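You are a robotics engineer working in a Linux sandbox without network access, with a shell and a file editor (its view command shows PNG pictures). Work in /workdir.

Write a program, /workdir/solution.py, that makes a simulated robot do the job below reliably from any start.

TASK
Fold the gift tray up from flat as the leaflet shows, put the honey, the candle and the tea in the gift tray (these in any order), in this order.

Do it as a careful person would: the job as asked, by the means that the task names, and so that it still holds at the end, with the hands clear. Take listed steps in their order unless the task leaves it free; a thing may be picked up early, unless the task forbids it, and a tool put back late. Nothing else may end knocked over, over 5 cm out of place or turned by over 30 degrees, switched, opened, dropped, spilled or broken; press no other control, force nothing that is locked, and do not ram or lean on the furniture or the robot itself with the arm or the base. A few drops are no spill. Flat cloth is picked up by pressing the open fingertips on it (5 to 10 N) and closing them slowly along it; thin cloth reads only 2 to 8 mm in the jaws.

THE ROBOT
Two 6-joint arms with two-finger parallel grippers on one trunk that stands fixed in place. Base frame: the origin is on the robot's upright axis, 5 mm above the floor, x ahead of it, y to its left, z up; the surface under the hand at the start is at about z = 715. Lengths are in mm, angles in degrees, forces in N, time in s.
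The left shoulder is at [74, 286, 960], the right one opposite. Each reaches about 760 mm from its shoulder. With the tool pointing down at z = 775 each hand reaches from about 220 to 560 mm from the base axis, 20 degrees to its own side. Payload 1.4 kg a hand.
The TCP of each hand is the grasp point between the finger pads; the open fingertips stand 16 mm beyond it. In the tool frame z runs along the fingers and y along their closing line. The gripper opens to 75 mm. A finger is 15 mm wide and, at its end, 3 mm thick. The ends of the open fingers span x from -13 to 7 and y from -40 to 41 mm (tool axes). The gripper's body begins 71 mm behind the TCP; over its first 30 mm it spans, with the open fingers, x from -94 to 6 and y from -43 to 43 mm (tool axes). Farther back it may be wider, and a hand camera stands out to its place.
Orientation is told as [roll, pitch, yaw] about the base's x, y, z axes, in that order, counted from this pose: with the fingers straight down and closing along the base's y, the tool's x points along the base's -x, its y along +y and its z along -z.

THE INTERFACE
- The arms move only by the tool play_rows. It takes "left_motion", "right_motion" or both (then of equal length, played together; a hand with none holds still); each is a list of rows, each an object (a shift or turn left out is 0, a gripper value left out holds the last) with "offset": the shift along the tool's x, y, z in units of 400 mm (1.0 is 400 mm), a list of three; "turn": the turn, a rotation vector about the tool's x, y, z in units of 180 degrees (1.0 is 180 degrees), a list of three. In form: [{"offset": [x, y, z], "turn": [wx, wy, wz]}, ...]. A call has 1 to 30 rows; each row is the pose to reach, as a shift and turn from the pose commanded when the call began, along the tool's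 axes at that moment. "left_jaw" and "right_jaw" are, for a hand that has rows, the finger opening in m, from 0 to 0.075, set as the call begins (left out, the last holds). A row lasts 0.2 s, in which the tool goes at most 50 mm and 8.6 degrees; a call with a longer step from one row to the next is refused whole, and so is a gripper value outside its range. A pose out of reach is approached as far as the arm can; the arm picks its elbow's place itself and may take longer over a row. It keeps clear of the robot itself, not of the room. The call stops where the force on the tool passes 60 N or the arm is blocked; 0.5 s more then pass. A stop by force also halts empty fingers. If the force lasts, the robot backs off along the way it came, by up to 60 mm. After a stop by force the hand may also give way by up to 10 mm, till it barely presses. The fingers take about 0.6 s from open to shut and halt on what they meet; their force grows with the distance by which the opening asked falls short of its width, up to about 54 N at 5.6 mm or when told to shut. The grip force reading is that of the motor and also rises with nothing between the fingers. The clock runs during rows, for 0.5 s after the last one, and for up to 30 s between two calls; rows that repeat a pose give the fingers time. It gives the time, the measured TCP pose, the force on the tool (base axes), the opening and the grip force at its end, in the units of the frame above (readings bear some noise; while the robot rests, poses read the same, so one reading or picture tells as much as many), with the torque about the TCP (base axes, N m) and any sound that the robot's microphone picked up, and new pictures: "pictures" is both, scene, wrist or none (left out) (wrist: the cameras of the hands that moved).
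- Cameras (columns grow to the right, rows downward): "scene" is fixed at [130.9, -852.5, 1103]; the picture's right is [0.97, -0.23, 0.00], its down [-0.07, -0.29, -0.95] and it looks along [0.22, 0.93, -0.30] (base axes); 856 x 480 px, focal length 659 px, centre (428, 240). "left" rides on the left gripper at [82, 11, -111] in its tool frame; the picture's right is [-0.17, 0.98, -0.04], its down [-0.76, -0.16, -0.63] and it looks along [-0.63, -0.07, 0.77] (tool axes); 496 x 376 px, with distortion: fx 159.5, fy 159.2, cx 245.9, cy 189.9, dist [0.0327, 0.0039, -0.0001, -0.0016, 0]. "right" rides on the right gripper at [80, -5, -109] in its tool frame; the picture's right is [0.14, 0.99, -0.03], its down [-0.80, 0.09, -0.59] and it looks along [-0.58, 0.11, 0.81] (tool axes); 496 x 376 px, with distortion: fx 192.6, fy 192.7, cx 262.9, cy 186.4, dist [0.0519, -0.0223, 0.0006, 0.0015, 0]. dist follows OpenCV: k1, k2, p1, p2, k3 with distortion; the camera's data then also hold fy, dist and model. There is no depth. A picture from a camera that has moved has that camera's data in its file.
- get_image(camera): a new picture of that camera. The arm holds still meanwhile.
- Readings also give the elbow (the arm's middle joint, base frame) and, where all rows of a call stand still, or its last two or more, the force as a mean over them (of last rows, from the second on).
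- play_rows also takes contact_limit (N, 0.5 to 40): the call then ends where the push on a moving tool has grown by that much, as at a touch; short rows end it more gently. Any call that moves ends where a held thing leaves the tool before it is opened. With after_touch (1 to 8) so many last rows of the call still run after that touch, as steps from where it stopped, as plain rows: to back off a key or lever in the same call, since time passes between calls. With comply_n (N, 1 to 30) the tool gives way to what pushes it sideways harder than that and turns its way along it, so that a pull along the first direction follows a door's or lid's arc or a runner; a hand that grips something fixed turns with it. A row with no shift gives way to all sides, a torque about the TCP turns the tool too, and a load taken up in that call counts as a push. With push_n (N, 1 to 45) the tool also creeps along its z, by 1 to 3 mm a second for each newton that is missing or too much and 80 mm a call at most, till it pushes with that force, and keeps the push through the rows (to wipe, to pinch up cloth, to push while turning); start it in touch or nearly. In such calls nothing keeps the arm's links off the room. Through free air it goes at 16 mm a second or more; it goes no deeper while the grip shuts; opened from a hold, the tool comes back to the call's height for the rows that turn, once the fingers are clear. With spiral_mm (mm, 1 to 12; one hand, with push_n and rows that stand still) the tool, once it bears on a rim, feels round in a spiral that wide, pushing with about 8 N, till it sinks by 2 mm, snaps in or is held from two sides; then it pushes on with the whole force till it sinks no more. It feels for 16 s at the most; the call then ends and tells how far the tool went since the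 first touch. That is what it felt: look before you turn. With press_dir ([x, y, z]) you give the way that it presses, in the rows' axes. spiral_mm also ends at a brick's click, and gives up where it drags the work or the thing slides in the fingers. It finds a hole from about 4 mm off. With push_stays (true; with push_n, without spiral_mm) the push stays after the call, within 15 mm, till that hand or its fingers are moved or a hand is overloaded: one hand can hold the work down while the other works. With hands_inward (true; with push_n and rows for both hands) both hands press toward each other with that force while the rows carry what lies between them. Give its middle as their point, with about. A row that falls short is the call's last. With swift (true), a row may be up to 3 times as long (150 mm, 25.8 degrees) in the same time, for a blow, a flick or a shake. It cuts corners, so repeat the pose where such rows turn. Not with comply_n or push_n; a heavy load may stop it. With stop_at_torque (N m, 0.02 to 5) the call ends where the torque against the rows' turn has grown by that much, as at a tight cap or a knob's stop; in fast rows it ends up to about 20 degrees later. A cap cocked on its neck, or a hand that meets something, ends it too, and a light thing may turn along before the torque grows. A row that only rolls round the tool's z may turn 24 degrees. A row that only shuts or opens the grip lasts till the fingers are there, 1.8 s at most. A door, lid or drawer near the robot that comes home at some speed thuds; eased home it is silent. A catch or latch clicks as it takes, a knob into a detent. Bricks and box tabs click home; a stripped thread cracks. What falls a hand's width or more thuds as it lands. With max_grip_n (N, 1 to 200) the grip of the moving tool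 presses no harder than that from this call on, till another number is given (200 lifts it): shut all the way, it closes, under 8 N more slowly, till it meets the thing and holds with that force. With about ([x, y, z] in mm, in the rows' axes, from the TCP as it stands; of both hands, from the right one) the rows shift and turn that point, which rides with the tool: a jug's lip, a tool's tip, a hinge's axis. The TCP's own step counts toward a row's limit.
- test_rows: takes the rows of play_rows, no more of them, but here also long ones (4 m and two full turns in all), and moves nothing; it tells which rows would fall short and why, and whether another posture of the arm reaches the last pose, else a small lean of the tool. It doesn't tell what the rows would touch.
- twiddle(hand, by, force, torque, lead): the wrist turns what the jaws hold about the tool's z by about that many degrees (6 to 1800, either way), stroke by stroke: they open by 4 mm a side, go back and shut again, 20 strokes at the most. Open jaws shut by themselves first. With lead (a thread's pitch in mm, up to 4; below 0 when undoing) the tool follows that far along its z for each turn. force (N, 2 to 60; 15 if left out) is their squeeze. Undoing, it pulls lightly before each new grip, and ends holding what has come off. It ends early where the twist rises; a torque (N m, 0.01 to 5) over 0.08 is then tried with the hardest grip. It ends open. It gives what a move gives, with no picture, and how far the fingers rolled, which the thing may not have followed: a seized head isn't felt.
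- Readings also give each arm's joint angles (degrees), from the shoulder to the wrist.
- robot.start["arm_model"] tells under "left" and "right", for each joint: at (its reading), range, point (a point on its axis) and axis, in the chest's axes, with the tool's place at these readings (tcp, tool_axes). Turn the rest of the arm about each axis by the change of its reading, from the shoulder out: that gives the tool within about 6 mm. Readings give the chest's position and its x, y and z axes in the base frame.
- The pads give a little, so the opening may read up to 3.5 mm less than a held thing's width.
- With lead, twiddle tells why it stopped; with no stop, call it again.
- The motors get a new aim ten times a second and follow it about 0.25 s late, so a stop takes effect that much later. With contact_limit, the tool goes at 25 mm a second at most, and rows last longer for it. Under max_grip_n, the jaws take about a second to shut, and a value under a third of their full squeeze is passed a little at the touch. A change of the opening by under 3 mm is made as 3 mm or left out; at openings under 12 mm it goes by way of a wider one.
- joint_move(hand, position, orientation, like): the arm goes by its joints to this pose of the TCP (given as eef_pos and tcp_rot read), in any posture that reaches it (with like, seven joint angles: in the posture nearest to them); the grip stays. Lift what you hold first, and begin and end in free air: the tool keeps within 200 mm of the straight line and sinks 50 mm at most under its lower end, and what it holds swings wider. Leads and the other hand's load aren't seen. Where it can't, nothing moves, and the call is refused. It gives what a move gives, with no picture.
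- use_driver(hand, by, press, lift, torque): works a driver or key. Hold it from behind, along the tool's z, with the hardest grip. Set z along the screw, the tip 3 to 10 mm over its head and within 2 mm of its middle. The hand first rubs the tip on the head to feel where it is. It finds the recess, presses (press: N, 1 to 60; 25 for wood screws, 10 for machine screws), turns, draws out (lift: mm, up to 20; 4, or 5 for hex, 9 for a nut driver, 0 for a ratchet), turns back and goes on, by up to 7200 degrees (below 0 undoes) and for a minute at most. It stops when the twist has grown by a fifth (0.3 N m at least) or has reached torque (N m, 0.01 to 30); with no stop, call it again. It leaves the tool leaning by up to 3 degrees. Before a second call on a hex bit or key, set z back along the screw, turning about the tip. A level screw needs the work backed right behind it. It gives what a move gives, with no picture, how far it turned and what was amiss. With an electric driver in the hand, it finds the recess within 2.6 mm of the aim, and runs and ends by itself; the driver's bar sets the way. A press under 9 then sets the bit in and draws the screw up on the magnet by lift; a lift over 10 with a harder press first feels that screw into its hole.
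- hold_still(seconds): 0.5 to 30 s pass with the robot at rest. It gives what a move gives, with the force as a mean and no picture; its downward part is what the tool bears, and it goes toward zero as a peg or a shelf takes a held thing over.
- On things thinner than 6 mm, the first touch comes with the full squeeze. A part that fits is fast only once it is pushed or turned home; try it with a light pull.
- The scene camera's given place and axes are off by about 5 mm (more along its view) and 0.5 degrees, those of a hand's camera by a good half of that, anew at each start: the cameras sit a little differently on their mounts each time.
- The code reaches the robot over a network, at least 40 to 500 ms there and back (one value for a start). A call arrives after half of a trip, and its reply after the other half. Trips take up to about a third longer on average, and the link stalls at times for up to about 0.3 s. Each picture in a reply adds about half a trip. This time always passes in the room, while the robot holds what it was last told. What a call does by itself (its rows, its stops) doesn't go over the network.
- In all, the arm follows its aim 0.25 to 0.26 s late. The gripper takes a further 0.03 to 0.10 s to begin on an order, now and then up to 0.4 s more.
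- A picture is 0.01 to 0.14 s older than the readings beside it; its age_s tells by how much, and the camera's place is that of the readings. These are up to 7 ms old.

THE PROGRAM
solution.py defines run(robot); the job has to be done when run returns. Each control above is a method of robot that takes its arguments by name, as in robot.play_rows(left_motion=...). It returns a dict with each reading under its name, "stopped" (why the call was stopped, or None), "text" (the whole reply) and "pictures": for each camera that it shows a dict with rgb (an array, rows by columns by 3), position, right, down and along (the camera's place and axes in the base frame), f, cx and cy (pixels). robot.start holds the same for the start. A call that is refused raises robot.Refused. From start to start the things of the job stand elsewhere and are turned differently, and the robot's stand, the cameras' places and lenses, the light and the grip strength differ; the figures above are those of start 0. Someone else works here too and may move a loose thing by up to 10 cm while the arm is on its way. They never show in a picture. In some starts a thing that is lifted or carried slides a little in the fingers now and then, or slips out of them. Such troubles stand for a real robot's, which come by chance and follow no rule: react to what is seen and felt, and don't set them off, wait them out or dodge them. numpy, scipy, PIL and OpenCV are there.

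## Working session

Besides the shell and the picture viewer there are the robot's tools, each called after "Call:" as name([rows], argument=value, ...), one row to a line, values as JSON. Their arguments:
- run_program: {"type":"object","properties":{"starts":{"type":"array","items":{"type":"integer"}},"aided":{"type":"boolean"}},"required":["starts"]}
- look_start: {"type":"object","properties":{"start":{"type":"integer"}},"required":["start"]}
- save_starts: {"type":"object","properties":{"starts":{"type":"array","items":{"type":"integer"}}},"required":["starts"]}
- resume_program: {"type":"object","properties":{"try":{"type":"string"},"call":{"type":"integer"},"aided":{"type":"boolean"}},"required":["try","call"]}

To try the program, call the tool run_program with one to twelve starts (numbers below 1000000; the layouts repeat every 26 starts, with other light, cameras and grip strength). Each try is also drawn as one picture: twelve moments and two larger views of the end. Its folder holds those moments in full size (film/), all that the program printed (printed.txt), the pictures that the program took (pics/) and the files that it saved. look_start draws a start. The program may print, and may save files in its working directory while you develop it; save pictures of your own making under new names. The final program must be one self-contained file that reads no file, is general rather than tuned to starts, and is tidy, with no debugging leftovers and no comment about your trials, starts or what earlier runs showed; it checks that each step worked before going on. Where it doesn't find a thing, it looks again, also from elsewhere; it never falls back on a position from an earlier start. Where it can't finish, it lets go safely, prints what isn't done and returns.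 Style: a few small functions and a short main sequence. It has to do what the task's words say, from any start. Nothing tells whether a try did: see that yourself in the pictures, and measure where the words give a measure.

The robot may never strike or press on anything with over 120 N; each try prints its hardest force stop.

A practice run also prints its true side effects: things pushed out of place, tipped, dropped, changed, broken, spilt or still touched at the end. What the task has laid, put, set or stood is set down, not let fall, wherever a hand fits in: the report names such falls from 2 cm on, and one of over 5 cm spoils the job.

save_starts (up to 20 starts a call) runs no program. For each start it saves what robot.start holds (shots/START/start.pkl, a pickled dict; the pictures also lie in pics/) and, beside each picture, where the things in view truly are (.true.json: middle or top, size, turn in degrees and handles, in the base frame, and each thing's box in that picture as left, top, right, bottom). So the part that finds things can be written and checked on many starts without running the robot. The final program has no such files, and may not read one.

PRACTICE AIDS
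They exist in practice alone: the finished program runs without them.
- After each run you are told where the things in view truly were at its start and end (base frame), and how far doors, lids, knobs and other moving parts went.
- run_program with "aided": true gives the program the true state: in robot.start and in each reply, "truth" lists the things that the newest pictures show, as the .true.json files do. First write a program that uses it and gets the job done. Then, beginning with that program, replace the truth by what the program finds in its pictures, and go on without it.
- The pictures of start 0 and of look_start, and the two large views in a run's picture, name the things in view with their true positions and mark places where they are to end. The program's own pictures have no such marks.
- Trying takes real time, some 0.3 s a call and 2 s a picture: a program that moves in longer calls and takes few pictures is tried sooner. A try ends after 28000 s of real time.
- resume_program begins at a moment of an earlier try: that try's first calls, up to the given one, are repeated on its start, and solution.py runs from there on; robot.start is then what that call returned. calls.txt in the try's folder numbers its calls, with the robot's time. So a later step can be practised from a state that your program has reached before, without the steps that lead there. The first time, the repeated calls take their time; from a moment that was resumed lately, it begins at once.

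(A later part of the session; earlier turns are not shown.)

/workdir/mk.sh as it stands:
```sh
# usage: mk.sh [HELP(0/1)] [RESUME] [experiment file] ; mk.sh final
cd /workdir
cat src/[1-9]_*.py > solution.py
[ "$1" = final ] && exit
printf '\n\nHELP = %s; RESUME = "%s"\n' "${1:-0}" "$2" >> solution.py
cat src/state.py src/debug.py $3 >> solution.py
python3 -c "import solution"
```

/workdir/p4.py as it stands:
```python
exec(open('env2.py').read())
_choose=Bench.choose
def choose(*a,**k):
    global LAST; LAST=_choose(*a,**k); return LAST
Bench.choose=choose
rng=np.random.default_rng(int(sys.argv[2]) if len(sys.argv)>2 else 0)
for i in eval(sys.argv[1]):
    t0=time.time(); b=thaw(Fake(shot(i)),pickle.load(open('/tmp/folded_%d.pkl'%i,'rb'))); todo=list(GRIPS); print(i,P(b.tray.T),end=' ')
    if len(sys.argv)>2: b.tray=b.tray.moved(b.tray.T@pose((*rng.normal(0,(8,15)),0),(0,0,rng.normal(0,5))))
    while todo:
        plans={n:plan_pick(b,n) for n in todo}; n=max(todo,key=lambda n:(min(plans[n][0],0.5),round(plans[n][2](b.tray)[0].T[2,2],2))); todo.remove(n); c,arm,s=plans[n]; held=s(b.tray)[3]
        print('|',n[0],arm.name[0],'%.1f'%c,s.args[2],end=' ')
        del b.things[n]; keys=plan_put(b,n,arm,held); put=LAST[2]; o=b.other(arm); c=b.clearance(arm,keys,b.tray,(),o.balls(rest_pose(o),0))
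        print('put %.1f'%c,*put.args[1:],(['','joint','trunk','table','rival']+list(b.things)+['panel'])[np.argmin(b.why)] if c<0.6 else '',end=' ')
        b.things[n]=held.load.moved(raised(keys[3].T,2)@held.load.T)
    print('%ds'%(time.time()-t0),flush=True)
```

```bash
cd /workdir && cat src/6_strokes.py src/7_fold.py
```

```text
# ---------------------------------------------------------------- strokes

def astride(H, x, y, z, roll, width, heading, tilt):
    """The hand closing across the crease H, its inner fingertip at (x, y, z), rolled inwards about the crease."""
    return H @ pose((x, y, z), (0, roll, 0)) @ hand((-width / 2, 0, abs(tilt) / 10), heading, (0, tilt))


def land(T, width, force, height=90, aside=(0, 0, 0)):
    """Come down on T, from a little aside, and bear on it."""
    above = pose(aside) @ T
    return [Key(raised(above, height), width), Key(raised(above, 40), width, rest=0, speed=80),
            Key(raised(above, 9), width, rest=0, speed=80), Key(raised(T, 7), width, exact=True),
            Key(raised(T, -2), width, speed=25), Key(raised(T, -2), width, -force * UP, rest=2)]


def hold_stroke(spot, tray):
    """Bear on the base at one end and brace it against the hand that works at the other."""
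    keys = land(tray.T @ spot, 0, 32)
    return keys + [Key(keys[-1].T, 0, keys[-1].push[:3] - 3 * np.sign(spot[1, 3]) * tray.T[:3, 1])]


def drag_stroke(route, spot, heading, tilt, tray):
    """Bear on the base and drag the tray along the route; this shifts it but cannot turn it."""
    grip, way = hand((0, spot, 3), heading, (tilt, 0)), (route[-1] - tray.T)[:3, 3]
    slide = [Key(T @ grip, 0, 1.8 * way / norm(way) - 7 * UP, rest=0) for T in route]
    return land(tray.T @ grip, 0, 6) + slide + [Key(slide[-1].T, rest=3), Key(raised(slide[-1].T, 90), speed=100)]


def wall_stroke(name, spot, heading, tilt, roll, tray):
    """Pin the base with one finger, press the wall's edge with the other and roll the wall up with the hand.

    A flat wall needs a firm grip; the base is then pinned close to the crease, which catches the finger if it slides.
    """
    H, angle, length = tray.hinge(name), tray.angles[name], 53.5
    out, up, flat = length * cos(angle), length * sin(angle), angle < 10
    inset, force = 2.5 if flat else min(50, 72 - out), 32
    shut = dict(jaw=max(13, inset * cos(roll) + 3 - inset * sin(roll) * np.tan(np.radians(75 - roll))),
                grip=34 if flat else 12)

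    def at(a, width, z=-0.5):
        return astride(H, inset, spot, z, a, width, heading, tilt)

    def pinned(a, width, share=1, **how):
        """share moves the load from the outer finger (-1) to the inner one (1)."""
        moment = force * width * cos(a) / 2 - np.interp(width, (20, 70), (250, 60))
        return Key(at(a, width), width, np.r_[-force * UP, H[:3, 1] * share * moment], speed=18, **how)

    def span(a):
        rise = np.clip((up + inset * sin(a)) / length, 0, 0.75)
        return min(out + inset, length * np.sqrt(1 - rise ** 2) + inset * cos(a))

    if flat:
        keys = land(at(-3, 63, 1.5), 63, force, 80) + [pinned(-3, 54, -0.2)]
    else:
        keys = land(at(-3, 75, 1.5), 75, force, 80, H[:3, 0] * min(0, 62 - out - inset))
    keys += [pinned(-3, span(0), 0.7, rest=3, **shut), pinned(1, span(0), rest=3 * flat, **shut)]
    keys += [pinned(a, span(a), rest=8 * (a == roll), **shut) for a in range(8, roll + 1, 8)]
    keys += [Key(at(a, 75), 75, -10 * UP, rest=a == 0) for a in (roll, roll / 2, 0)]
    return keys + [Key(keys[-1].T, 75), Key(raised(keys[-1].T, 80), 75, speed=100)]


def crease_stroke(name, spot, heading, tilt, roll, tray):
    """Press a wall far over with one finger, till the other meets the base, so that it springs back to upright."""
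    H, span = tray.hinge(name), 13.5 / sin(roll)

    def key(angle, radius, lean=roll, width=span, force=0, height=0, **how):
        x, _, z = apply(pose(turn=(0, angle, 0)), (-radius, 0, -1.5)) + apply(pose(turn=(0, lean, 0)), (width, 0, 0))
        push = 3.5 * bool(force) * H[:3, 0] - force * UP
        return Key(astride(H, x, spot, z + height, lean, width, heading, tilt), width, push, **how)

    come = [key(40, 50, 0, 65, height=58), key(40, 50, 0, 65), key(80, 35, 12)]
    press = [key(105, 36, force=1), key(118, 39, force=4), key(130, 40, force=8), key(142, 40, force=15),
             key(155, 40, force=32, rest=20, speed=18), key(150, 40, force=8), key(120, 38)]
    return come + press + come[::-1]


def grip_stroke(name, route, spot, heading, tilt, tray):
    """Take a standing wall by its faces and move the tray along the route with it."""
    def at(T, angle, radius=37):
        wall = T @ PANELS[name].hinge @ pose(turn=(0, angle, 0))
        return wall @ pose((-radius, spot, 0), (0, -90, 0)) @ hand((0, 0, 0), heading, (0, tilt))

    angle, shut = min(90, tray.angles[name] + 5), dict(jaw=0, grip=18)
    first, last = at(tray.T, angle), at(route[-1], angle)
    keys = [Key(at(tray.T, angle, 100), 45), Key(first, 45, exact=True), Key(first, 3, rest=3, **shut)]
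    keys += [Key(at(T, angle), 3, rest=0, **shut) for T in route] + [Key(last, 3, **shut)]
    return keys + [Key(last, 50), Key(raised(last, -8), 30), Key(raised(last, 32), 30), Key(raised(last, 32), rest=2)]


def ear_stroke(name, heading, swivel, lean, tray):
    """Sweep an ear far round its crease with the shut fingers, so that it springs back to square."""
    H, angle, up = tray.hinge(name), tray.angles[name], np.sign(PANELS[name].corners[0, 1])
    low = fingers(0)[fingers(0)[:, 2] > -30]

    def at(a, off=0):
        s = (a + 25) / 181
        T = tray.T @ hand((0, 0, 0), heading + up * swivel * s, lean + 12 * s * (H[:3, 2] @ tray.T[:3, :2]))
        E = H @ pose(turn=(0, a, 0))
        bulge = (low[:, :3] @ T[:3, :3].T @ E[:3, 2] + low[:, 3]).max()
        T[:3, 3] = apply(E, (-48, up * np.interp(a, (0, 65, 90, 150), (12, 26, 24, 14)), -1.5 - off - bulge))
        return T

    keys = [Key(raised(at(angle, 10), 70)), Key(at(angle, 10))]
    keys += [Key(at(a), rest=10 * (a == 156)) for a in np.linspace(angle, 156, 9)]
    return keys + [Key(at(115), rest=0), Key(at(78)), Key(raised(at(78), 65))]


def nudge_stroke(outer, spot, heading, tilt, roll, tray):
    """Slide the shut fingers along the table against the far edge of a flat end flap and curl it up by friction."""
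    H, flat = tray.hinge(outer), tray.bent(dict.fromkeys(family(outer), 0))

    def at(a, off=0, z=0):
        E = flat.bent(dict(zip(family(outer), a * np.array([0.2, 0.4, 0.4])))).frame(family(outer)[-1])
        edge = apply(inv(H) @ E, (-52.2 - off, 0, 0))
        return astride(H, edge[0], spot, edge[2] + z, min(roll, 24 - a / 2.5), 5, heading, tilt)

    def push(a):
        """Hard and flat at first, so that the edge does not slip off the finger."""
        return (H @ pose(turn=(0, a * min(1, a / 36), 0)))[:3, :3] @ (max(8, 14 - a / 6), 0, 0.8 + a / 30)

    keys = [Key(at(0, 7, 90)), Key(at(0, 7, 45), rest=0), Key(at(0, 7, 6), exact=True),
            Key(at(0, 7, -2), push=-3 * UP, speed=25), Key(at(0, 0, -2), push=H[:3, :3] @ (13, 0, -3), rest=2)]
    keys += [Key(at(a), push=push(a), rest=7 * (a == 84), speed=25 if a < 30 else 40) for a in range(12, 85, 12)]
    return keys + [Key(at(84, 25)), Key(at(0, 30, 110), rest=3)]


def hoist_stroke(outer, heading, tilt, roll, tray):
    """Take the upright far half of an end flap by its faces and draw the near half up with it."""
    H, start = tray.hinge(outer), np.clip(tray.curl(outer) - 90, -25, roll)
    spot = apply(inv(H) @ tray.frame(family(outer)[-1]), (-26, 0, 0))

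    def key(share, width, back=0, force=0, **how):
        angle, lean = np.array([tray.angles[outer], start]) * (1 - share) + np.array([95, roll]) * share
        x, _, z = spot if share == 0 else (30 * sin(lean) - 55 * cos(angle), 0, 30 * cos(lean) + 55 * sin(angle))
        T = astride(H, x, 0, z, lean, 0, heading, tilt) @ pose((0, 0, -back))
        return Key(T, width, H[:3, :3] @ (force * sin(angle), 0, force * cos(angle)), **how)

    keys = [key(0, 45, 60), key(0, 45, exact=True), key(0, 3, rest=3, jaw=0, grip=18)]
    keys += [key(share, 3, 0, 3, rest=8 * (share == 1), jaw=0, grip=18) for share in (0.2, 0.4, 0.6, 0.8, 1)]
    return keys + [key(0.55, 3, jaw=0, grip=18), key(0.55, 45), key(0.55, 45, 45)]


def prop_stroke(name, spot, heading, tilt, tray):
    """Pin the base with one finger and with the other draw a wall that has come to lean outwards back to upright."""
    def at(width, force=0, height=0, **how):
        return Key(astride(tray.hinge(name), 18, spot, 1.5 + height, 9, width, heading, tilt), width, -force * UP, **how)

    keys = land(at(62).T, 62, 10, 80) + [at(width, 10, -2) for width in (52, 42, 34)]
    return keys + [at(25, 10, -2, jaw=22, grip=4, rest=3), at(36, 10, -2), at(36), at(50, height=10), at(50, height=80)]


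def end_stroke(outer, heading, tilt, lean, tray):
    """Scoop a lifted end flap up and over the ears, tuck it down inside and squeeze it till its tabs snap in."""
    def key(x, z, roll, width=0, force=0, down=0, **how):
        push = H[:3, :3] @ (-x, 0, -z) * force / np.hypot(x, z) - down * UP  # force is towards the crease
        return Key(astride(H, x, 0, z, roll, width, heading, tilt), width, push, exact=z == 4, **how)

    H = tray.hinge(outer)
    if tray.curl(outer) < 68 and tray.angles[outer] < 20:
        scoop = [(-122, 85, -12), (-122, 45, -12), (-122, 4, -12), (-102, 5, -20), (-82, 26, -lean),
                 (-60, 12, -lean, 0, 2.5), (-52, 28, -lean, 0, 2.5), (-36, 46, -28, 15, 1.5)]
        over = [(-24, 63, -28, 45), (-10, 75, -28, 45), (8, 78, -28, 45), (24, 70, -24, 45), (33, 56, -20, 45)]
    else:  # it is curled up already: the outer finger has to raise it
        scoop = [(-100, 85, -12), (-100, 45, -12), (-100, 4, -12), (-72, 6, -lean), (-50, 6, -lean), (-42, 20, -45),
                 (-31, 34, -50)]
        over = [(-13, 55, -50, 55), (4, 76, -50, 55), (28, 74, -44, 48), (35, 62, -32, 44), (35, 52, -20, 42)]
    tuck = [(37, 40, -12, 46), (36, 20, 0, 42), (25, 12, 0, 28), (27, 10, 16, 39)]
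    squeeze = [(23, 11, 16, 34), (18, 12, 8, 25)]
    wring = [(10, 13, 0, 12), (9, 12, 8, 15, 0, 5), (9, 12, 14, 20, 0, 9), (9, 12, 18, 23, 0, 10)]
    keys = [key(*k) for k in scoop + over + tuck]
    for clamped in (squeeze + wring, wring[:3]):  # rolling the shut jaws draws the inner wall down
        keys += [key(*k, jaw=0, grip=28, rest=2) for k in clamped] + [key(15, 13, 6, 28)]
    return keys + [key(41, 14, 0, 75), key(41, 90, 0, 75)]


def seat_stroke(outer, heading, tilt, tray):
    """Press on the top of a shut end, so that its tabs go right home."""
    T = tray.hinge(outer) @ hand((6, 0, 56), heading, (0, tilt))
    return land(T, 0, 16, 60) + [Key(T), Key(raised(T, 60))]


# ---------------------------------------------------------------- plans: lists of (clearance, arm, stroke)

TILTS = (0, 10, -10, 20, -20)
SPOTS = (0, 35, -35, 70, -70)


def plan_wall(bench, name, tray):
    variants = product(bench.arms, SPOTS, (90, -90), TILTS[:1 if tray.angles[name] < 5 else 5], (40, 32))
    options = [(abs(spot) / 600 + abs(tilt) / 50 - roll / 30, arm, partial(wall_stroke, name, spot, heading, tilt, roll))
               for arm, spot, heading, tilt, roll in variants]
    return [bench.choose(options, tray, family(name))]


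def with_holder(bench, arm, options, tray, skip, swing=()):
    """Have the other arm hold the base down at its own end, as upright as the working arm and the balls swing let it."""
    holder = bench.other(arm)
    places = product(((0, 0), (0, -12), (20, -24), (-25, 0)), ((62, 0), (62, 12), (55, 24)), range(-90, 61, 30))
    spots = [hand((x, y * holder.side, 3 + np.hypot(back, lean) / 7), heading * holder.side, (back, lean * holder.side))
             for (x, back), (y, lean), heading in places]
    holds = [(2 * norm(T[:2, 2]) + abs(apply(T, (-22, 0, -55))[0]) / 80 - 0.6 * holder.bears_on(tray.T @ T),
              holder, partial(hold_stroke, T)) for T in spots]
    spot = min(spots, key=lambda T: apply(T, (-45, 0, -180)) @ (0.3, -holder.side, 0))  # the one most out of the way
    for _ in range(2):
        job = bench.choose(options, tray, skip, holder.balls(tray.T @ spot, 0))
        hold = bench.choose(holds, tray, (), np.vstack([*(arm.balls(key.T, key.width) for key in job[2](tray)), *swing]))
        spot = hold[2].args[0]
        if job[0] > 0.7:
            break
    return [hold, job]


def plan_crease(bench, name, tray):
    def plan(arm):
        own = arm.side * PANELS[name].hinge[1, 1]
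        options = [(spot / 300 + abs(tilt) / 50 - roll / 60, arm, partial(crease_stroke, name, own * spot, heading, tilt, roll))
                   for spot, heading, tilt, roll in product((45, 65, 85), (90, -90), TILTS, (22, 16))]
        return with_holder(bench, arm, options, tray, family(name), swing)

    edge = np.linspace((-53.5, -100, 0), (-53.5, 100, 0), 21)
    swing = [(*p, -8) for a in range(95, 156, 12) for p in apply(tray.bent({name: a}).frame(name), edge)]
    return max(map(plan, bench.arms), key=ease)


def plan_ear(bench, name, tray):
    end, wall, _ = name.split()
    arm, sense = bench.arms[end == "right"], np.sign(PANELS[name].corners[0, 1])
    leans = [(0, 0)] + [(size, way) for size in (12, 24) for way in range(0, 360, 45)]
    options = []
    for heading, swivel, (size, way) in product(arm.side * np.arange(0, 136, 15), (0, 45), leans):
        angles = np.array([0, 30, 156, 156])
        askew = heading + sense * (swivel * angles / 156 - angles) - (0 if wall == "front" else 180)
        leading = np.maximum(0, cos(askew) - 0.15).sum()  # the fingers' sloping side should trail
        options.append((size / 100 + swivel / 600 + leading / 4, arm,
                        partial(ear_stroke, name, heading, swivel, size * np.array([cos(way), sin(way)]))))
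    return with_holder(bench, arm, options, tray, [name])


def plan_nudge(bench, outer, tray):
    arm = bench.arms["right" in outer]
    options = [(abs(spot) / 200 + abs(tilt) / 25 - roll / 20, arm, partial(nudge_stroke, outer, spot, heading, tilt, roll))
               for spot, heading, tilt, roll in product((0, 10, -10), (90, -90), TILTS, (8, 0))]
    return with_holder(bench, arm, options, tray, family(outer))


def plan_hoist(bench, outer, tray):
    arm = bench.arms["right" in outer]
    options = [(abs(tilt) / 50 - roll / 60, arm, partial(hoist_stroke, outer, heading, tilt, roll))
               for heading, tilt, roll in product((90, -90), TILTS, (20, 10, 0))]
    return with_holder(bench, arm, options, tray, family(outer))


def plan_prop(bench, name, tray):
    options = [(abs(tilt) / 50 + abs(spot) / 300, arm, partial(prop_stroke, name, spot, heading, tilt))
               for arm, spot, heading, tilt in product(bench.arms, SPOTS[:3], (90, -90), TILTS)]
    return [bench.choose(options, tray, [name])]


def plan_end(bench, outer, tray):
    arm = bench.arms["right" in outer]
    options = [(abs(tilt) / 50 - lean / 40, arm, partial(end_stroke, outer, heading, tilt, lean))
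               for heading, tilt, lean in product((90, -90), TILTS, (42, 35, 28))]
    return with_holder(bench, arm, options, tray, [name for name in PANELS if arm.name in name])


def plan_seat(bench, outer, tray):
    options = [(abs(tilt) / 50 + abs(turn) / 100, arm, partial(seat_stroke, outer, heading + turn, tilt))
               for arm, heading, turn, tilt in product(bench.arms, (0, 180), (0, 25, -25), TILTS[:3])]
    return [bench.choose(options, tray, PANELS)]


def plan_move(bench, route, tray):
    """Move the tray by a standing wall, or else by dragging it."""
    if tray.standing():
        options = [(abs(spot) / 600 + abs(tilt) / 70, arm, partial(grip_stroke, wall, route, spot, heading, tilt))
                   for wall, arm, spot, heading, tilt in product(tray.standing(), bench.arms, SPOTS, (90, -90), TILTS)]
        return [bench.choose(options, tray, PANELS)]
    options = [(abs(spot) / 200 + abs(tilt) / 60, arm, partial(drag_stroke, route, spot, heading, tilt))
               for arm, spot, heading, tilt in product(bench.arms, (0, 40, -40), range(-90, 91, 30), (0, -15, -30))]
    return [bench.choose(options, tray)]


def ease(plan):
    return min(clearance for clearance, _, _ in plan)


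def awkwardness(T):
    """How far a pose of the tray is from the one that both arms reach best."""
    return norm(((T[0, 3] - 385) / 40, T[1, 3] / 150, bearing(T[:3, 0]) / 14))


def routes(bench):
    """Ways to unlike poses on which the tray touches nothing and stays on the table, the handiest first."""
    tray = bench.tray
    rim, body = (apply(inv(tray.T), tray.rim(names)) for names in (PANELS, WALLS))

    def room(T):
        balls = np.c_[apply(T, rim * (1, 1, 0.4)), np.zeros(len(rim))]
        on_table = (apply(T, body) @ bench.brink[:3]).min() + bench.brink[3]
        return np.array([thing.gap(balls) for thing in bench.things.values()] + [on_table + 18])

    moves = sorted(product((-15, 0, 15), (-20, 0, 20), (-6, 0, 6) if tray.standing() else (0,)), key=np.count_nonzero)
    found, seen = [((0, 0, 0), [tray.T], np.minimum(room(tray.T) - 2, 18))], {(0, 0, 0)}
    for (x, y, a), route, needed in found:
        for cell in [(x + dx, y + dy, a + da) for dx, dy, da in moves]:
            if cell not in seen and abs(cell[0]) <= 135 and abs(cell[1]) <= 180 and abs(cell[2]) <= 54:
                seen.add(cell)
                T = pose((*cell[:2], 0)) @ tray.T @ pose(turn=(0, 0, cell[2]))
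                gaps = room(T)
                if (gaps >= needed).all():
                    found.append((cell, route + [T], np.maximum(needed, np.minimum(gaps - 4, 12))))
    given = []
    for cell, route, _ in sorted(found, key=lambda f: awkwardness(f[1][-1]) + norm(f[0][:2]) / 150):
        if all((np.abs(np.subtract(cell, other)) > (20, 25, 7)).any() for other in given):
            given.append(cell)
            yield route


# ---------------------------------------------------------------- folding

def make(bench, arm, stroke):
    """Go to a stroke's start, look at the tray from there and make the stroke."""
    planned = bench.tray.T
    bench.release(arm)
    bench.travel(arm, stroke(bench.tray)[0])
    track(bench, arm)
    if steps(planned, bench.tray.T, 22, 7) > 1:
        raise Setback("the tray has moved")
    keys = stroke(bench.tray)
    bench.failed.append((arm, stroke))
    arm.follow(keys)
    bench.failed.pop()
    for _ in range(3):
        if arm.width > 1 and not keys[-1].width:  # the card clings to a pad: set it down again
            arm.follow(keys[-5:])


def perform(bench, plan, worked=None):
    """Carry out a plan, the other hand holding the tray or at rest, and look at the result."""
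    if ease(plan) < 0:
        raise Setback("there is no room for the hands")
    _, arm, stroke = plan[-1]
    other, bench.unseen, before = bench.other(arm), (arm, worked), bench.tray.curl(worked)
    if len(plan) == 1:
        bench.park(other)
    elif not other.bears_on(plan[0][2](bench.tray)[-1].T):
        bench.park(arm)
        make(bench, other, plan[0][2])
    make(bench, arm, stroke)
    (track if stroke.func in (nudge_stroke, prop_stroke, seat_stroke) else inspect)(bench, arm, worked)
    bench.unseen = None
    if worked and bench.tray.curl(worked) < before + 4:
        bench.failed.append((arm, stroke))


def take_stock(bench):
    """Free the hands after a stop, and see what a stroke that broke off has done."""
    bench.recover()
    if bench.unseen:
        (arm, worked), bench.unseen = bench.unseen, None
        bench.park(arm)
        bench.park(bench.other(arm))
        inspect(bench, arm, worked)


def centre(bench):
    """Move the tray to where both arms reach it best."""
    for route in islice(routes(bench), 4):
        if awkwardness(route[-1]) < awkwardness(bench.tray.T) - 0.6:
            plan = plan_move(bench, route, bench.tray)
            if ease(plan) > 0.2:
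                return perform(bench, plan)


def plan_room(bench, planner, now):
    """A move of the tray after which a plan comes out with more ease than now, or None."""
    best, choice = max(0, now + 0.15), None
    for route in islice(routes(bench), 80 if now < 0 else 10):
        score = ease(planner(bench.tray.moved(route[-1])))
        if score > best:
            move = plan_move(bench, route, bench.tray)
            if ease(move) > 0:
                best, choice = score, move
        if best > 0.55:
            break
    return choice


def work(bench, planner, name):
    """Work on a panel, moving the tray first if the hands lack room."""
    planner = partial(planner, bench, name)
    plan = planner(bench.tray)
    move = plan_room(bench, planner, ease(plan)) if ease(plan) < TIGHT else None
    if move:
        perform(bench, move)
        plan = planner(bench.tray)
    perform(bench, plan, name)


def repeat(bench, step, done, tries, what):
    """Do step until done() tells that it has worked."""
    for _ in range(tries):
        try:
            take_stock(bench)
            if done():
                return
            step()
        except (Setback, bench.robot.Refused) as trouble:
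            print("Trying again to %s: %s" % (what, trouble))
    if not done():
        raise GivenUp(what)


def attempt(bench, step, *args):
    """Try a step that helps, but that the job can do without."""
    with suppress(Setback, bench.robot.Refused):
        take_stock(bench)
        step(bench, *args)


def fold(bench, planner, name, wanted, least, tries):
    """Work on a panel till it stays at the angle wanted; with each try a little less will do, down to least."""
    demands = iter(np.linspace(wanted, least, tries + 1))
    repeat(bench, partial(work, bench, planner, name), lambda: bench.tray.angles[name] >= next(demands), tries, "fold the " + name)


def open_ends(bench):
    """An end is shut once its two tabs have clicked and it stays upright."""
    for outer, tabs in bench.tabs.items():
        if bench.tray.angles[outer] < 72:
            bench.tabs[outer] = 0
        elif tabs >= 2:
            bench.tray = bench.tray.bent({name: 90 for name in PANELS if name.startswith(outer.split()[0])})
    return [outer for outer, tabs in bench.tabs.items() if tabs < 2]


def close_end(bench, turns):
    """Lift an end flap and roll it over. The ends take turns, since a shut end holds the walls up for the other."""
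    def lifted():
        return bench.tray.rim(family(outer))[:, 2].max() > bench.tray.T[2, 3] + 17

    outer = next(outer for outer in turns if outer in open_ends(bench))
    for wall in WALLS if len(open_ends(bench)) == 2 else ():  # the ears of a leaning wall stand in the flap's way
        plan = plan_prop(bench, wall, bench.tray)
        if ease(plan) > 0:
            perform(bench, plan)
    if not lifted():
        work(bench, plan_nudge, outer)
    if bench.tray.angles[outer] < 15 and bench.tray.curl(outer) > 68:
        work(bench, plan_hoist, outer)
    if lifted():
        clicks = sum(arm.clicks for arm in bench.arms)
        try:
            work(bench, plan_end, outer)
            bench.tabs[outer] += 0.7  # staying upright after three strokes counts as much as the two clicks
        finally:
            bench.tabs[outer] += sum(arm.clicks for arm in bench.arms) - clicks


def seat_end(bench, outer):
    perform(bench, plan_seat(bench, outer, bench.tray))


def fold_tray(bench):
    """As the leaflet shows: the long walls up, their ears in, each end flap up, over and down into its slots."""
    for wall in sorted(WALLS, key=lambda wall: -ease(plan_wall(bench, wall, bench.tray))):
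        fold(bench, plan_wall, wall, 56, 52, 12)
        attempt(bench, centre)
    for wall in WALLS:
        fold(bench, plan_crease, wall, 87, 78, 5)
    for ear in (name for name in PANELS if "ear" in name):
        fold(bench, plan_ear, ear, 70, 60, 5)
    repeat(bench, partial(close_end, bench, cycle(list(bench.tabs))), lambda: not open_ends(bench), 14, "close both ends")
    bench.tray = bench.tray.bent(dict.fromkeys(PANELS, 90))
    attempt(bench, centre)
    for outer in bench.tabs:
        attempt(bench, seat_end, outer)
```

```bash
cd /workdir && sed -i 's/TILTS/SLANTS/' src/8_pack.py && sh mk.sh 0 && python3 p4.py "[7]"
```

```text
7 (412,89,6) | c r 1.0 -30 put 1.0 [-24  56] 45  | h l 1.0 0 put 1.0 [-24 -56] 45  | t r 1.0 -30 put 1.0 [24  0] 45  5s
```

Call:
run_program(starts=[26,27,38,40,45,50], aided=true)

```text
start 26: the program ran to its end; ended at 1204 s after 645 calls; force stops 0; side effects: none; picture: runs/096_start26/film.png
truly, at the start (base frame, mm): gift tray middle [276.0, -35.0, 717.0], turned -84.0 degrees; honey middle [377.0, 306.0, 744.0], turned 10.0 degrees; gift tray inside top [280.0, -34.0, 718.0], turned -84.0 degrees; candle middle [443.0, -270.0, 750.0], turned 9.0 degrees; tea middle [383.0, -327.0, 751.0], turned 41.0 degrees; gift tray right inner wall middle [295.0, -223.0, 717.0], turned to 0.0 degrees (shut 90.0, open 0.0); gift tray left outer wall middle [263.0, 95.0, 717.0], turned to 0.0 degrees (shut 90.0, open 0.0); gift tray right wall top middle [292.0, -194.0, 717.0], turned to 0.0 degrees (shut 90.0, open 0.0); gift tray left wall top middle [260.0, 124.0, 717.0], turned to 0.0 degrees (shut 90.0, open 0.0); gift tray right outer wall middle [289.0, -164.0, 717.0], turned to 0.0 degrees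 (shut 90.0, open 0.0); gift tray left back ear middle [355.0, 103.0, 717.0], turned to 0.0 degrees (shut 90.0, open 0.0); gift tray left front ear middle [172.0, 85.0, 717.0], turned to 0.0 degrees (shut 90.0, open 0.0); gift tray left inner wall middle [257.0, 154.0, 717.0], turned to 0.0 degrees (shut 90.0, open 0.0); gift tray back wall middle [369.0, -25.0, 717.0], turned to 0.0 degrees (shut 90.0, open 0.0); gift tray right back ear middle [381.0, -154.0, 717.0], turned to 0.0 degrees (shut 90.0, open 0.0); gift tray front wall middle [184.0, -44.0, 717.0], turned to 0.0 degrees (shut 90.0, open 0.0)
truly, at the end (base frame, mm): gift tray middle [381.0, -15.0, 717.0], turned -92.0 degrees; honey middle [357.0, 41.0, 747.0], turned 56.0 degrees; gift tray inside top [385.0, -15.0, 718.0], turned -92.0 degrees; candle middle [356.0, -68.0, 753.0], turned 26.0 degrees; tea middle [403.0, -18.0, 754.0], turned -2.0 degrees; gift tray right wall top middle [377.0, -115.0, 769.0], turned to 92.2 degrees (shut 90.0, open 0.0); gift tray right outer wall middle [377.0, -119.0, 743.0], turned to 89.5 degrees (shut 90.0, open 0.0); gift tray left wall top middle [386.0, 85.0, 770.0], turned to 92.0 degrees (shut 90.0, open 0.0); gift tray right inner wall middle [377.0, -111.0, 743.0], turned to 87.1 degrees (shut 90.0, open 0.0); gift tray left outer wall middle [386.0, 88.0, 743.0], turned to 89.5 degrees (shut 90.0, open 0.0); gift tray left inner wall middle [386.0, 81.0, 743.0], turned to 87.2 degrees (shut 90.0, open 0.0); leaflet middle [567.0, 114.0, 835.0], turned -77.0 degrees; gift tray front wall middle [315.0, -12.0, 743.0], turned to 89.6 degrees (shut 90.0, open 0.0); gift tray back wall middle [448.0, -18.0, 743.0], turned to 89.4 degrees (shut 90.0, open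 0.0)
truly, parts that move: gift tray right inner wall turns from 90 (shut) to 0 (open) degrees: 0 at the start, -0.1 to 120.1 on the way, 87.1 at the end; gift tray left outer wall turns from 90 (shut) to 0 (open) degrees: 0 at the start, 0 to 90.5 on the way, 89.5 at the end; gift tray right wall top turns from 90 (shut) to 0 (open) degrees: 0 at the start, 0 to 100 on the way, 92.2 at the end; gift tray left wall top turns from 90 (shut) to 0 (open) degrees: 0 at the start, 0 to 99.7 on the way, 92 at the end; gift tray right outer wall turns from 90 (shut) to 0 (open) degrees: 0 at the start, 0 to 90.5 on the way, 89.5 at the end; gift tray left back ear turns from 90 (shut) to 0 (open) degrees: 0 at the start, -51.1 to 147.5 on the way, 89.6 at the end; gift tray left front ear turns from 90 (shut) to 0 (open) degrees: 0 at the start, -56 to 152.7 on the way, 89.6 at the end; gift tray left inner wall turns from 90 (shut) to 0 (open) degrees: 0 at the start, -0.3 to 120.1 on the way, 87.2 at the end
Trying again to put all three items in the tray: the tea has moved
Done: the tray is folded and the honey, the candle and the tea stand in it.
END calls 645 time 1204.4 cpu 102

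start 27: the program ran to its end; ended at 1240 s after 630 calls; force stops 0; side effects: none; picture: runs/096_start27/film.png
truly, at the start (base frame, mm): gift tray middle [331.0, 6.0, 728.0], turned -126.0 degrees; honey middle [536.0, 274.0, 757.0], turned 123.0 degrees; gift tray inside top [334.0, 3.0, 729.0], turned -126.0 degrees; candle middle [203.0, -351.0, 762.0], turned 82.0 degrees; tea middle [441.0, -353.0, 762.0], turned 138.0 degrees; gift tray front wall middle [256.0, 61.0, 728.0], turned to 0.0 degrees (shut 90.0, open 0.0); gift tray right back ear middle [328.0, -153.0, 728.0], turned to 0.0 degrees (shut 90.0, open 0.0); gift tray left front ear middle [333.0, 164.0, 728.0], turned to 0.0 degrees (shut 90.0, open 0.0); gift tray right front ear middle [180.0, -44.0, 728.0], turned to 0.0 degrees (shut 90.0, open 0.0); gift tray left outer wall middle [408.0, 110.0, 728.0], turned to 0.0 degrees (shut 90.0, open 0.0); gift tray right wall top middle [236.0, -123.0, 728.0], turned to 0.0 degrees (shut 90.0, open 0.0); gift tray right inner wall middle [219.0, -147.0, 728.0], turned to 0.0 degrees (shut 90.0, open 0.0); gift tray right outer wall middle [254.0, -99.0, 728.0], turned to 0.0 degrees (shut 90.0, open 0.0); gift tray left wall top middle [425.0, 134.0, 728.0], turned to 0.0 degrees (shut 90.0, open 0.0); gift tray back wall middle [406.0, -50.0, 728.0], turned to 0.0 degrees (shut 90.0, open 0.0); gift tray left inner wall middle [443.0, 158.0, 728.0], turned to 0.0 degrees (shut 90.0, open 0.0)
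truly, at the end (base frame, mm): gift tray middle [364.0, 10.0, 728.0], turned -93.0 degrees; honey middle [337.0, -40.0, 760.0], turned -149.0 degrees; gift tray inside top [368.0, 10.0, 729.0], turned -93.0 degrees; candle middle [343.0, 68.0, 765.0], turned 65.0 degrees; tea middle [388.0, 16.0, 765.0], turned 132.0 degrees; gift tray left wall top middle [369.0, 110.0, 781.0], turned to 89.3 degrees (shut 90.0, open 0.0); gift tray left front ear middle [332.0, 112.0, 753.0], turned to 89.6 degrees (shut 90.0, open 0.0); gift tray left outer wall middle [370.0, 113.0, 754.0], turned to 89.5 degrees (shut 90.0, open 0.0); gift tray left inner wall middle [369.0, 106.0, 755.0], turned to 90.0 degrees (shut 90.0, open 0.0); gift tray right wall top middle [358.0, -90.0, 781.0], turned to 90.9 degrees (shut 90.0, open 0.0); gift tray right front ear middle [321.0, -88.0, 753.0], turned to 89.6 degrees (shut 90.0, open 0.0); gift tray right outer wall middle [358.0, -94.0, 754.0], turned to 89.5 degrees (shut 90.0, open 0.0); gift tray right inner wall middle [358.0, -86.0, 754.0], turned to 88.4 degrees (shut 90.0, open 0.0); gift tray front wall middle [297.0, 13.0, 754.0], turned to 89.5 degrees (shut 90.0, open 0.0); gift tray back wall middle [430.0, 6.0, 754.0], turned to 89.4 degrees (shut 90.0, open 0.0)
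truly, parts that move: gift tray front wall turns from 90 (shut) to 0 (open) degrees: 0 at the start, 0 to 156.5 on the way, 89.5 at the end; gift tray right back ear turns from 90 (shut) to 0 (open) degrees: 0 at the start, -56.7 to 147.3 on the way, 89.6 at the end; gift tray left front ear turns from 90 (shut) to 0 (open) degrees: 0 at the start, -64.4 to 154 on the way, 89.6 at the end; gift tray right front ear turns from 90 (shut) to 0 (open) degrees: 0 at the start, -64.4 to 152.9 on the way, 89.6 at the end; gift tray left outer wall turns from 90 (shut) to 0 (open) degrees: 0 at the start, 0 to 90.6 on the way, 89.5 at the end; gift tray right wall top turns from 90 (shut) to 0 (open) degrees: 0 at the start, 0 to 100 on the way, 90.9 at the end; gift tray right inner wall turns from 90 (shut) to 0 (open) degrees: 0 at the start, -0.2 to 111.8 on the way, 88.4 at the end; gift tray right outer wall turns from 90 (shut) to 0 (open) degrees: 0 at the start, 0 to 90.5 on the way, 89.5 at the end
Done: the tray is folded and the honey, the candle and the tea stand in it.
END calls 630 time 1239.6 cpu 88

start 38: the program ran to its end; ended at 1328 s after 682 calls; force stops 0; side effects: none; picture: runs/096_start38/film.png
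truly, at the start (base frame, mm): gift tray middle [411.0, -2.0, 712.0], turned 113.0 degrees; honey middle [524.0, 418.0, 740.0], turned 80.0 degrees; gift tray inside top [408.0, -3.0, 713.0], turned 113.0 degrees; candle middle [540.0, -333.0, 745.0], turned -15.0 degrees; tea middle [379.0, -217.0, 749.0], turned 135.0 degrees; gift tray left back ear middle [378.0, -157.0, 712.0], turned to 0.0 degrees (shut 90.0, open 0.0); gift tray left outer wall middle [463.0, -121.0, 712.0], turned to 0.0 degrees (shut 90.0, open 0.0); gift tray left wall top middle [475.0, -148.0, 712.0], turned to 0.0 degrees (shut 90.0, open 0.0); gift tray back wall middle [326.0, -38.0, 712.0], turned to 0.0 degrees (shut 90.0, open 0.0); gift tray left inner wall middle [486.0, -175.0, 712.0], turned to 0.0 degrees (shut 90.0, open 0.0); gift tray left front ear middle [547.0, -84.0, 712.0], turned to 0.0 degrees (shut 90.0, open 0.0); gift tray right inner wall middle [337.0, 172.0, 712.0], turned to 0.0 degrees (shut 90.0, open 0.0); gift tray right wall top middle [348.0, 145.0, 712.0], turned to 0.0 degrees (shut 90.0, open 0.0); gift tray right outer wall middle [360.0, 118.0, 712.0], turned to 0.0 degrees (shut 90.0, open 0.0); gift tray right back ear middle [276.0, 81.0, 712.0], turned to 0.0 degrees (shut 90.0, open 0.0); gift tray front wall middle [497.0, 35.0, 712.0], turned to 0.0 degrees (shut 90.0, open 0.0)
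truly, at the end (base frame, mm): gift tray middle [384.0, 26.0, 712.0], turned 89.0 degrees; honey middle [360.0, 78.0, 743.0], turned 18.0 degrees; gift tray inside top [380.0, 26.0, 713.0], turned 89.0 degrees; candle middle [358.0, -30.0, 748.0], turned -56.0 degrees; tea middle [407.0, 23.0, 752.0], turned 135.0 degrees; gift tray right wall top middle [386.0, 126.0, 765.0], turned to 90.2 degrees (shut 90.0, open 0.0); gift tray right outer wall middle [386.0, 129.0, 738.0], turned to 89.5 degrees (shut 90.0, open 0.0); gift tray right inner wall middle [386.0, 122.0, 739.0], turned to 89.0 degrees (shut 90.0, open 0.0); gift tray left wall top middle [383.0, -74.0, 765.0], turned to 90.5 degrees (shut 90.0, open 0.0); gift tray left back ear middle [346.0, -74.0, 737.0], turned to 89.6 degrees (shut 90.0, open 0.0); gift tray left outer wall middle [383.0, -78.0, 738.0], turned to 89.5 degrees (shut 90.0, open 0.0); gift tray left inner wall middle [383.0, -71.0, 738.0], turned to 88.8 degrees (shut 90.0, open 0.0); gift tray back wall middle [318.0, 27.0, 738.0], turned to 89.8 degrees (shut 90.0, open 0.0); gift tray front wall middle [451.0, 25.0, 738.0], turned to 89.4 degrees (shut 90.0, open 0.0)
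truly, parts that move: gift tray left back ear turns from 90 (shut) to 0 (open) degrees: 0 at the start, -12.3 to 152.3 on the way, 89.6 at the end; gift tray left outer wall turns from 90 (shut) to 0 (open) degrees: 0 at the start, 0 to 90.5 on the way, 89.5 at the end; gift tray left wall top turns from 90 (shut) to 0 (open) degrees: 0 at the start, 0 to 99.9 on the way, 90.5 at the end; gift tray back wall turns from 90 (shut) to 0 (open) degrees: 0 at the start, 0 to 140.5 on the way, 89.8 at the end; gift tray left inner wall turns from 90 (shut) to 0 (open) degrees: 0 at the start, 0 to 109.1 on the way, 88.8 at the end; gift tray left front ear turns from 90 (shut) to 0 (open) degrees: 0 at the start, -68.2 to 148.5 on the way, 89.6 at the end; gift tray right inner wall turns from 90 (shut) to 0 (open) degrees: 0 at the start, -0.5 to 111.2 on the way, 89 at the end; gift tray right wall top turns from 90 (shut) to 0 (open) degrees: 0 at the start, 0 to 99.5 on the way, 90.2 at the end
Done: the tray is folded and the honey, the candle and the tea stand in it.
END calls 682 time 1327.7 cpu 107

start 40: the program ran to its end; ended at 1225 s after 637 calls; force stops 1, the hardest at 60 N; side effects: none; picture: runs/096_start40/film.png
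truly, at the start (base frame, mm): gift tray middle [387.0, -151.0, 727.0], turned 85.0 degrees; honey middle [442.0, 185.0, 754.0], turned -27.0 degrees; gift tray inside top [383.0, -151.0, 729.0], turned 85.0 degrees; candle middle [536.0, -353.0, 763.0], turned 55.0 degrees; tea middle [269.0, -373.0, 766.0], turned -88.0 degrees; gift tray right back ear middle [306.0, -14.0, 727.0], turned to 0.0 degrees (shut 90.0, open 0.0); gift tray left wall top middle [373.0, -310.0, 727.0], turned to 0.0 degrees (shut 90.0, open 0.0); gift tray left inner wall middle [371.0, -340.0, 727.0], turned to 0.0 degrees (shut 90.0, open 0.0); gift tray left outer wall middle [376.0, -281.0, 727.0], turned to 0.0 degrees (shut 90.0, open 0.0); gift tray left back ear middle [285.0, -272.0, 727.0], turned to 0.0 degrees (shut 90.0, open 0.0); gift tray right outer wall middle [398.0, -22.0, 727.0], turned to 0.0 degrees (shut 90.0, open 0.0); gift tray right wall top middle [400.0, 8.0, 727.0], turned to 0.0 degrees (shut 90.0, open 0.0); gift tray back wall middle [294.0, -143.0, 727.0], turned to 0.0 degrees (shut 90.0, open 0.0); gift tray left front ear middle [467.0, -288.0, 727.0], turned to 0.0 degrees (shut 90.0, open 0.0); gift tray right inner wall middle [403.0, 37.0, 727.0], turned to 0.0 degrees (shut 90.0, open 0.0); gift tray right front ear middle [489.0, -30.0, 727.0], turned to 0.0 degrees (shut 90.0, open 0.0)
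truly, at the end (base frame, mm): gift tray middle [387.0, -94.0, 727.0], turned 88.0 degrees; honey middle [360.0, -31.0, 757.0], turned -89.0 degrees; gift tray inside top [383.0, -94.0, 729.0], turned 88.0 degrees; candle middle [356.0, -150.0, 766.0], turned -140.0 degrees; tea middle [408.0, -94.0, 769.0], turned 134.0 degrees; gift tray left wall top middle [384.0, -194.0, 780.0], turned to 90.2 degrees (shut 90.0, open 0.0); gift tray left outer wall middle [383.0, -197.0, 754.0], turned to 89.5 degrees (shut 90.0, open 0.0); gift tray left inner wall middle [384.0, -190.0, 754.0], turned to 89.1 degrees (shut 90.0, open 0.0); gift tray back wall middle [320.0, -92.0, 754.0], turned to 89.3 degrees (shut 90.0, open 0.0); gift tray front wall middle [454.0, -96.0, 754.0], turned to 89.4 degrees (shut 90.0, open 0.0); gift tray right wall top middle [390.0, 6.0, 780.0], turned to 93.1 degrees (shut 90.0, open 0.0); gift tray right outer wall middle [390.0, 9.0, 754.0], turned to 89.5 degrees (shut 90.0, open 0.0); gift tray right inner wall middle [390.0, 2.0, 754.0], turned to 86.1 degrees (shut 90.0, open 0.0)
truly, parts that move: gift tray right back ear turns from 90 (shut) to 0 (open) degrees: 0 at the start, -57.3 to 154 on the way, 89.6 at the end; gift tray left wall top turns from 90 (shut) to 0 (open) degrees: 0 at the start, 0 to 99.9 on the way, 90.2 at the end; gift tray left inner wall turns from 90 (shut) to 0 (open) degrees: 0 at the start, 0 to 113.9 on the way, 89.1 at the end; gift tray left outer wall turns from 90 (shut) to 0 (open) degrees: 0 at the start, 0 to 90.5 on the way, 89.5 at the end; gift tray left back ear turns from 90 (shut) to 0 (open) degrees: 0 at the start, -52.8 to 153.4 on the way, 89.6 at the end; gift tray right outer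 wall turns from 90 (shut) to 0 (open) degrees: 0 at the start, 0 to 90.5 on the way, 89.5 at the end; gift tray right wall top turns from 90 (shut) to 0 (open) degrees: 0 at the start, 0 to 99.6 on the way, 93.1 at the end; gift tray back wall turns from 90 (shut) to 0 (open) degrees: 0 at the start, 0 to 154.3 on the way, 89.3 at the end
Trying again to fold the back wall: stopped in row 3 (right hand): the force on the tool passed its limit at 60 N (the readings are from after the sto
Done: the tray is folded and the honey, the candle and the tea stand in it.
END calls 637 time 1224.6 cpu 92

start 45: the program ran to its end; ended at 1372 s after 722 calls; force stops 1, the hardest at 60 N; side effects: none; picture: runs/096_start45/film.png
truly, at the start (base frame, mm): gift tray middle [295.0, 69.0, 715.0], turned -55.0 degrees; honey middle [145.0, 478.0, 742.0], turned 63.0 degrees; gift tray inside top [298.0, 71.0, 717.0], turned -55.0 degrees; candle middle [441.0, -131.0, 747.0], turned -107.0 degrees; tea middle [390.0, -208.0, 754.0], turned -89.0 degrees; gift tray left back ear middle [294.0, 227.0, 715.0], turned to 0.0 degrees (shut 90.0, open 0.0); leaflet middle [506.0, 347.0, 834.0], turned -48.0 degrees; gift tray left outer wall middle [219.0, 175.0, 715.0], turned to 0.0 degrees (shut 90.0, open 0.0); gift tray left wall top middle [202.0, 199.0, 715.0], turned to 0.0 degrees (shut 90.0, open 0.0); gift tray back wall middle [371.0, 123.0, 715.0], turned to 0.0 degrees (shut 90.0, open 0.0); gift tray left inner wall middle [185.0, 223.0, 715.0], turned to 0.0 degrees (shut 90.0, open 0.0); gift tray left front ear middle [145.0, 121.0, 715.0], turned to 0.0 degrees (shut 90.0, open 0.0); gift tray front wall middle [219.0, 15.0,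 715.0], turned to 0.0 degrees (shut 90.0, open 0.0); gift tray right back ear middle [445.0, 16.0, 715.0], turned to 0.0 degrees (shut 90.0, open 0.0); gift tray right outer wall middle [370.0, -37.0, 715.0], turned to 0.0 degrees (shut 90.0, open 0.0); gift tray right wall top middle [387.0, -62.0, 715.0], turned to 0.0 degrees (shut 90.0, open 0.0)
truly, at the end (base frame, mm): gift tray middle [389.0, 27.0, 715.0], turned -89.0 degrees; honey middle [363.0, -20.0, 745.0], turned 73.0 degrees; gift tray inside top [393.0, 27.0, 717.0], turned -89.0 degrees; candle middle [358.0, 82.0, 750.0], turned 131.0 degrees; tea middle [408.0, 28.0, 757.0], turned 166.0 degrees; leaflet middle [506.0, 347.0, 834.0], turned -48.0 degrees; gift tray left wall top middle [387.0, 127.0, 768.0], turned to 90.5 degrees (shut 90.0, open 0.0); gift tray left outer wall middle [387.0, 131.0, 742.0], turned to 89.5 degrees (shut 90.0, open 0.0); gift tray left inner wall middle [388.0, 124.0, 742.0], turned to 88.7 degrees (shut 90.0, open 0.0); gift tray left back ear middle [425.0, 128.0, 741.0], turned to 89.6 degrees (shut 90.0, open 0.0); gift tray right wall top middle [391.0, -73.0, 769.0], turned to 89.2 degrees (shut 90.0, open 0.0); gift tray right outer wall middle [391.0, -76.0, 742.0], turned to 89.5 degrees (shut 90.0, open 0.0); gift tray right inner wall middle [391.0, -69.0, 743.0], turned to 90.0 degrees (shut 90.0, open 0.0); gift tray front wall middle [323.0, 26.0, 742.0], turned to 90.4 degrees (shut 90.0, open 0.0); gift tray back wall middle [456.0, 28.0, 742.0], turned to 89.4 degrees (shut 90.0, open 0.0)
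truly, parts that move: gift tray left back ear turns from 90 (shut) to 0 (open) degrees: 0 at the start, -34.9 to 146.5 on the way, 89.6 at the end; gift tray left outer wall turns from 90 (shut) to 0 (open) degrees: 0 at the start, 0 to 90.5 on the way, 89.5 at the end; gift tray left wall top turns from 90 (shut) to 0 (open) degrees: 0 at the start, 0 to 99.8 on the way, 90.5 at the end; gift tray back wall turns from 90 (shut) to 0 (open) degrees: 0 at the start, 0 to 148.4 on the way, 89.4 at the end; gift tray left inner wall turns from 90 (shut) to 0 (open) degrees: 0 at the start, -0.4 to 109.7 on the way, 88.7 at the end; gift tray left front ear turns from 90 (shut) to 0 (open) degrees: 0 at the start, -64.5 to 157.1 on the way, 89.6 at the end; gift tray front wall turns from 90 (shut) to 0 (open) degrees: 0 at the start, 0 to 156.6 on the way, 90.4 at the end; gift tray right back ear turns from 90 (shut) to 0 (open) degrees: 0 at the start, -34.9 to 148 on the way, 89.6 at the end
Trying again to close both ends: stopped in row 3 (right hand): the force on the tool passed its limit at 60 N (the readings are from after the stop);
Trying again to put all three items in the tray: the tea has moved
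Done: the tray is folded and the honey, the candle and the tea stand in it.
END calls 722 time 1371.7 cpu 142

start 50: the program ran to its end; ended at 1440 s after 817 calls; force stops 1, the hardest at 60 N; side effects: none; picture: runs/096_start50/film.png
truly, at the start (base frame, mm): gift tray middle [474.0, -68.0, 731.0], turned -85.0 degrees; honey middle [364.0, 234.0, 761.0], turned -4.0 degrees; gift tray inside top [478.0, -68.0, 732.0], turned -85.0 degrees; candle middle [730.0, -283.0, 764.0], turned 67.0 degrees; tea middle [376.0, -318.0, 769.0], turned -57.0 degrees; gift tray right front ear middle [394.0, -205.0, 731.0], turned to 0.0 degrees (shut 90.0, open 0.0); gift tray left front ear middle [371.0, 53.0, 731.0], turned to 0.0 degrees (shut 90.0, open 0.0); gift tray right wall top middle [489.0, -227.0, 731.0], turned to 0.0 degrees (shut 90.0, open 0.0); gift tray right inner wall middle [491.0, -256.0, 731.0], turned to 0.0 degrees (shut 90.0, open 0.0); gift tray right outer wall middle [486.0, -197.0, 731.0], turned to 0.0 degrees (shut 90.0, open 0.0); gift tray front wall middle [381.0, -76.0, 731.0], turned to 0.0 degrees (shut 90.0, open 0.0); gift tray left outer wall middle [463.0, 62.0, 731.0], turned to 0.0 degrees (shut 90.0, open 0.0); gift tray left wall top middle [460.0, 91.0, 731.0], turned to 0.0 degrees (shut 90.0, open 0.0); gift tray left inner wall middle [457.0, 121.0, 731.0], turned to 0.0 degrees (shut 90.0, open 0.0); gift tray right back ear middle [577.0, -189.0, 731.0], turned to 0.0 degrees (shut 90.0, open 0.0); gift tray left back ear middle [554.0, 69.0, 731.0], turned to 0.0 degrees (shut 90.0, open 0.0)
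truly, at the end (base frame, mm): gift tray middle [411.0, -15.0, 731.0], turned -89.0 degrees; honey middle [385.0, 38.0, 764.0], turned -120.0 degrees; gift tray inside top [415.0, -15.0, 732.0], turned -89.0 degrees; candle middle [438.0, -19.0, 767.0], turned 63.0 degrees; tea middle [381.0, -72.0, 772.0], turned -74.0 degrees; gift tray right wall top middle [413.0, -116.0, 784.0], turned to 89.8 degrees (shut 90.0, open 0.0); gift tray right front ear middle [376.0, -116.0, 756.0], turned to 89.6 degrees (shut 90.0, open 0.0); gift tray right outer wall middle [413.0, -119.0, 757.0], turned to 89.5 degrees (shut 90.0, open 0.0); gift tray right inner wall middle [413.0, -112.0, 758.0], turned to 89.5 degrees (shut 90.0, open 0.0); gift tray left wall top middle [410.0, 85.0, 784.0], turned to 93.9 degrees (shut 90.0, open 0.0); gift tray left front ear middle [372.0, 84.0, 756.0], turned to 89.6 degrees (shut 90.0, open 0.0); gift tray left outer wall middle [410.0, 88.0, 757.0], turned to 89.5 degrees (shut 90.0, open 0.0); gift tray left inner wall middle [410.0, 81.0, 757.0], turned to 85.5 degrees (shut 90.0, open 0.0); gift tray front wall middle [344.0, -16.0, 757.0], turned to 89.4 degrees (shut 90.0, open 0.0); gift tray back wall middle [478.0, -14.0, 757.0], turned to 89.4 degrees (shut 90.0, open 0.0)
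truly, parts that move: gift tray right front ear turns from 90 (shut) to 0 (open) degrees: 0 at the start, -28.3 to 150.1 on the way, 89.6 at the end; gift tray left front ear turns from 90 (shut) to 0 (open) degrees: 0 at the start, -35.7 to 155.4 on the way, 89.6 at the end; gift tray right wall top turns from 90 (shut) to 0 (open) degrees: 0 at the start, 0 to 99.4 on the way, 89.8 at the end; gift tray right inner wall turns from 90 (shut) to 0 (open) degrees: 0 at the start, 0 to 116.2 on the way, 89.5 at the end; gift tray right outer wall turns from 90 (shut) to 0 (open) degrees: 0 at the start, 0 to 90.5 on the way, 89.5 at the end; gift tray front wall turns from 90 (shut) to 0 (open) degrees: 0 at the start, 0 to 148.6 on the way, 89.4 at the end; gift tray left outer wall turns from 90 (shut) to 0 (open) degrees: 0 at the start, 0 to 90.5 on the way, 89.5 at the end; gift tray left wall top turns from 90 (shut) to 0 (open) degrees: 0 at the start, 0 to 152.6 on the way, 93.9 at the end
Trying again to close both ends: stopped in row 2 (right hand): the force on the tool passed its limit at 60 N (the readings are from after the stop);
Trying again to put all three items in the tray: the honey has moved
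Done: the tray is folded and the honey, the candle and the tea stand in it.
END calls 817 time 1440.2 cpu 109
```

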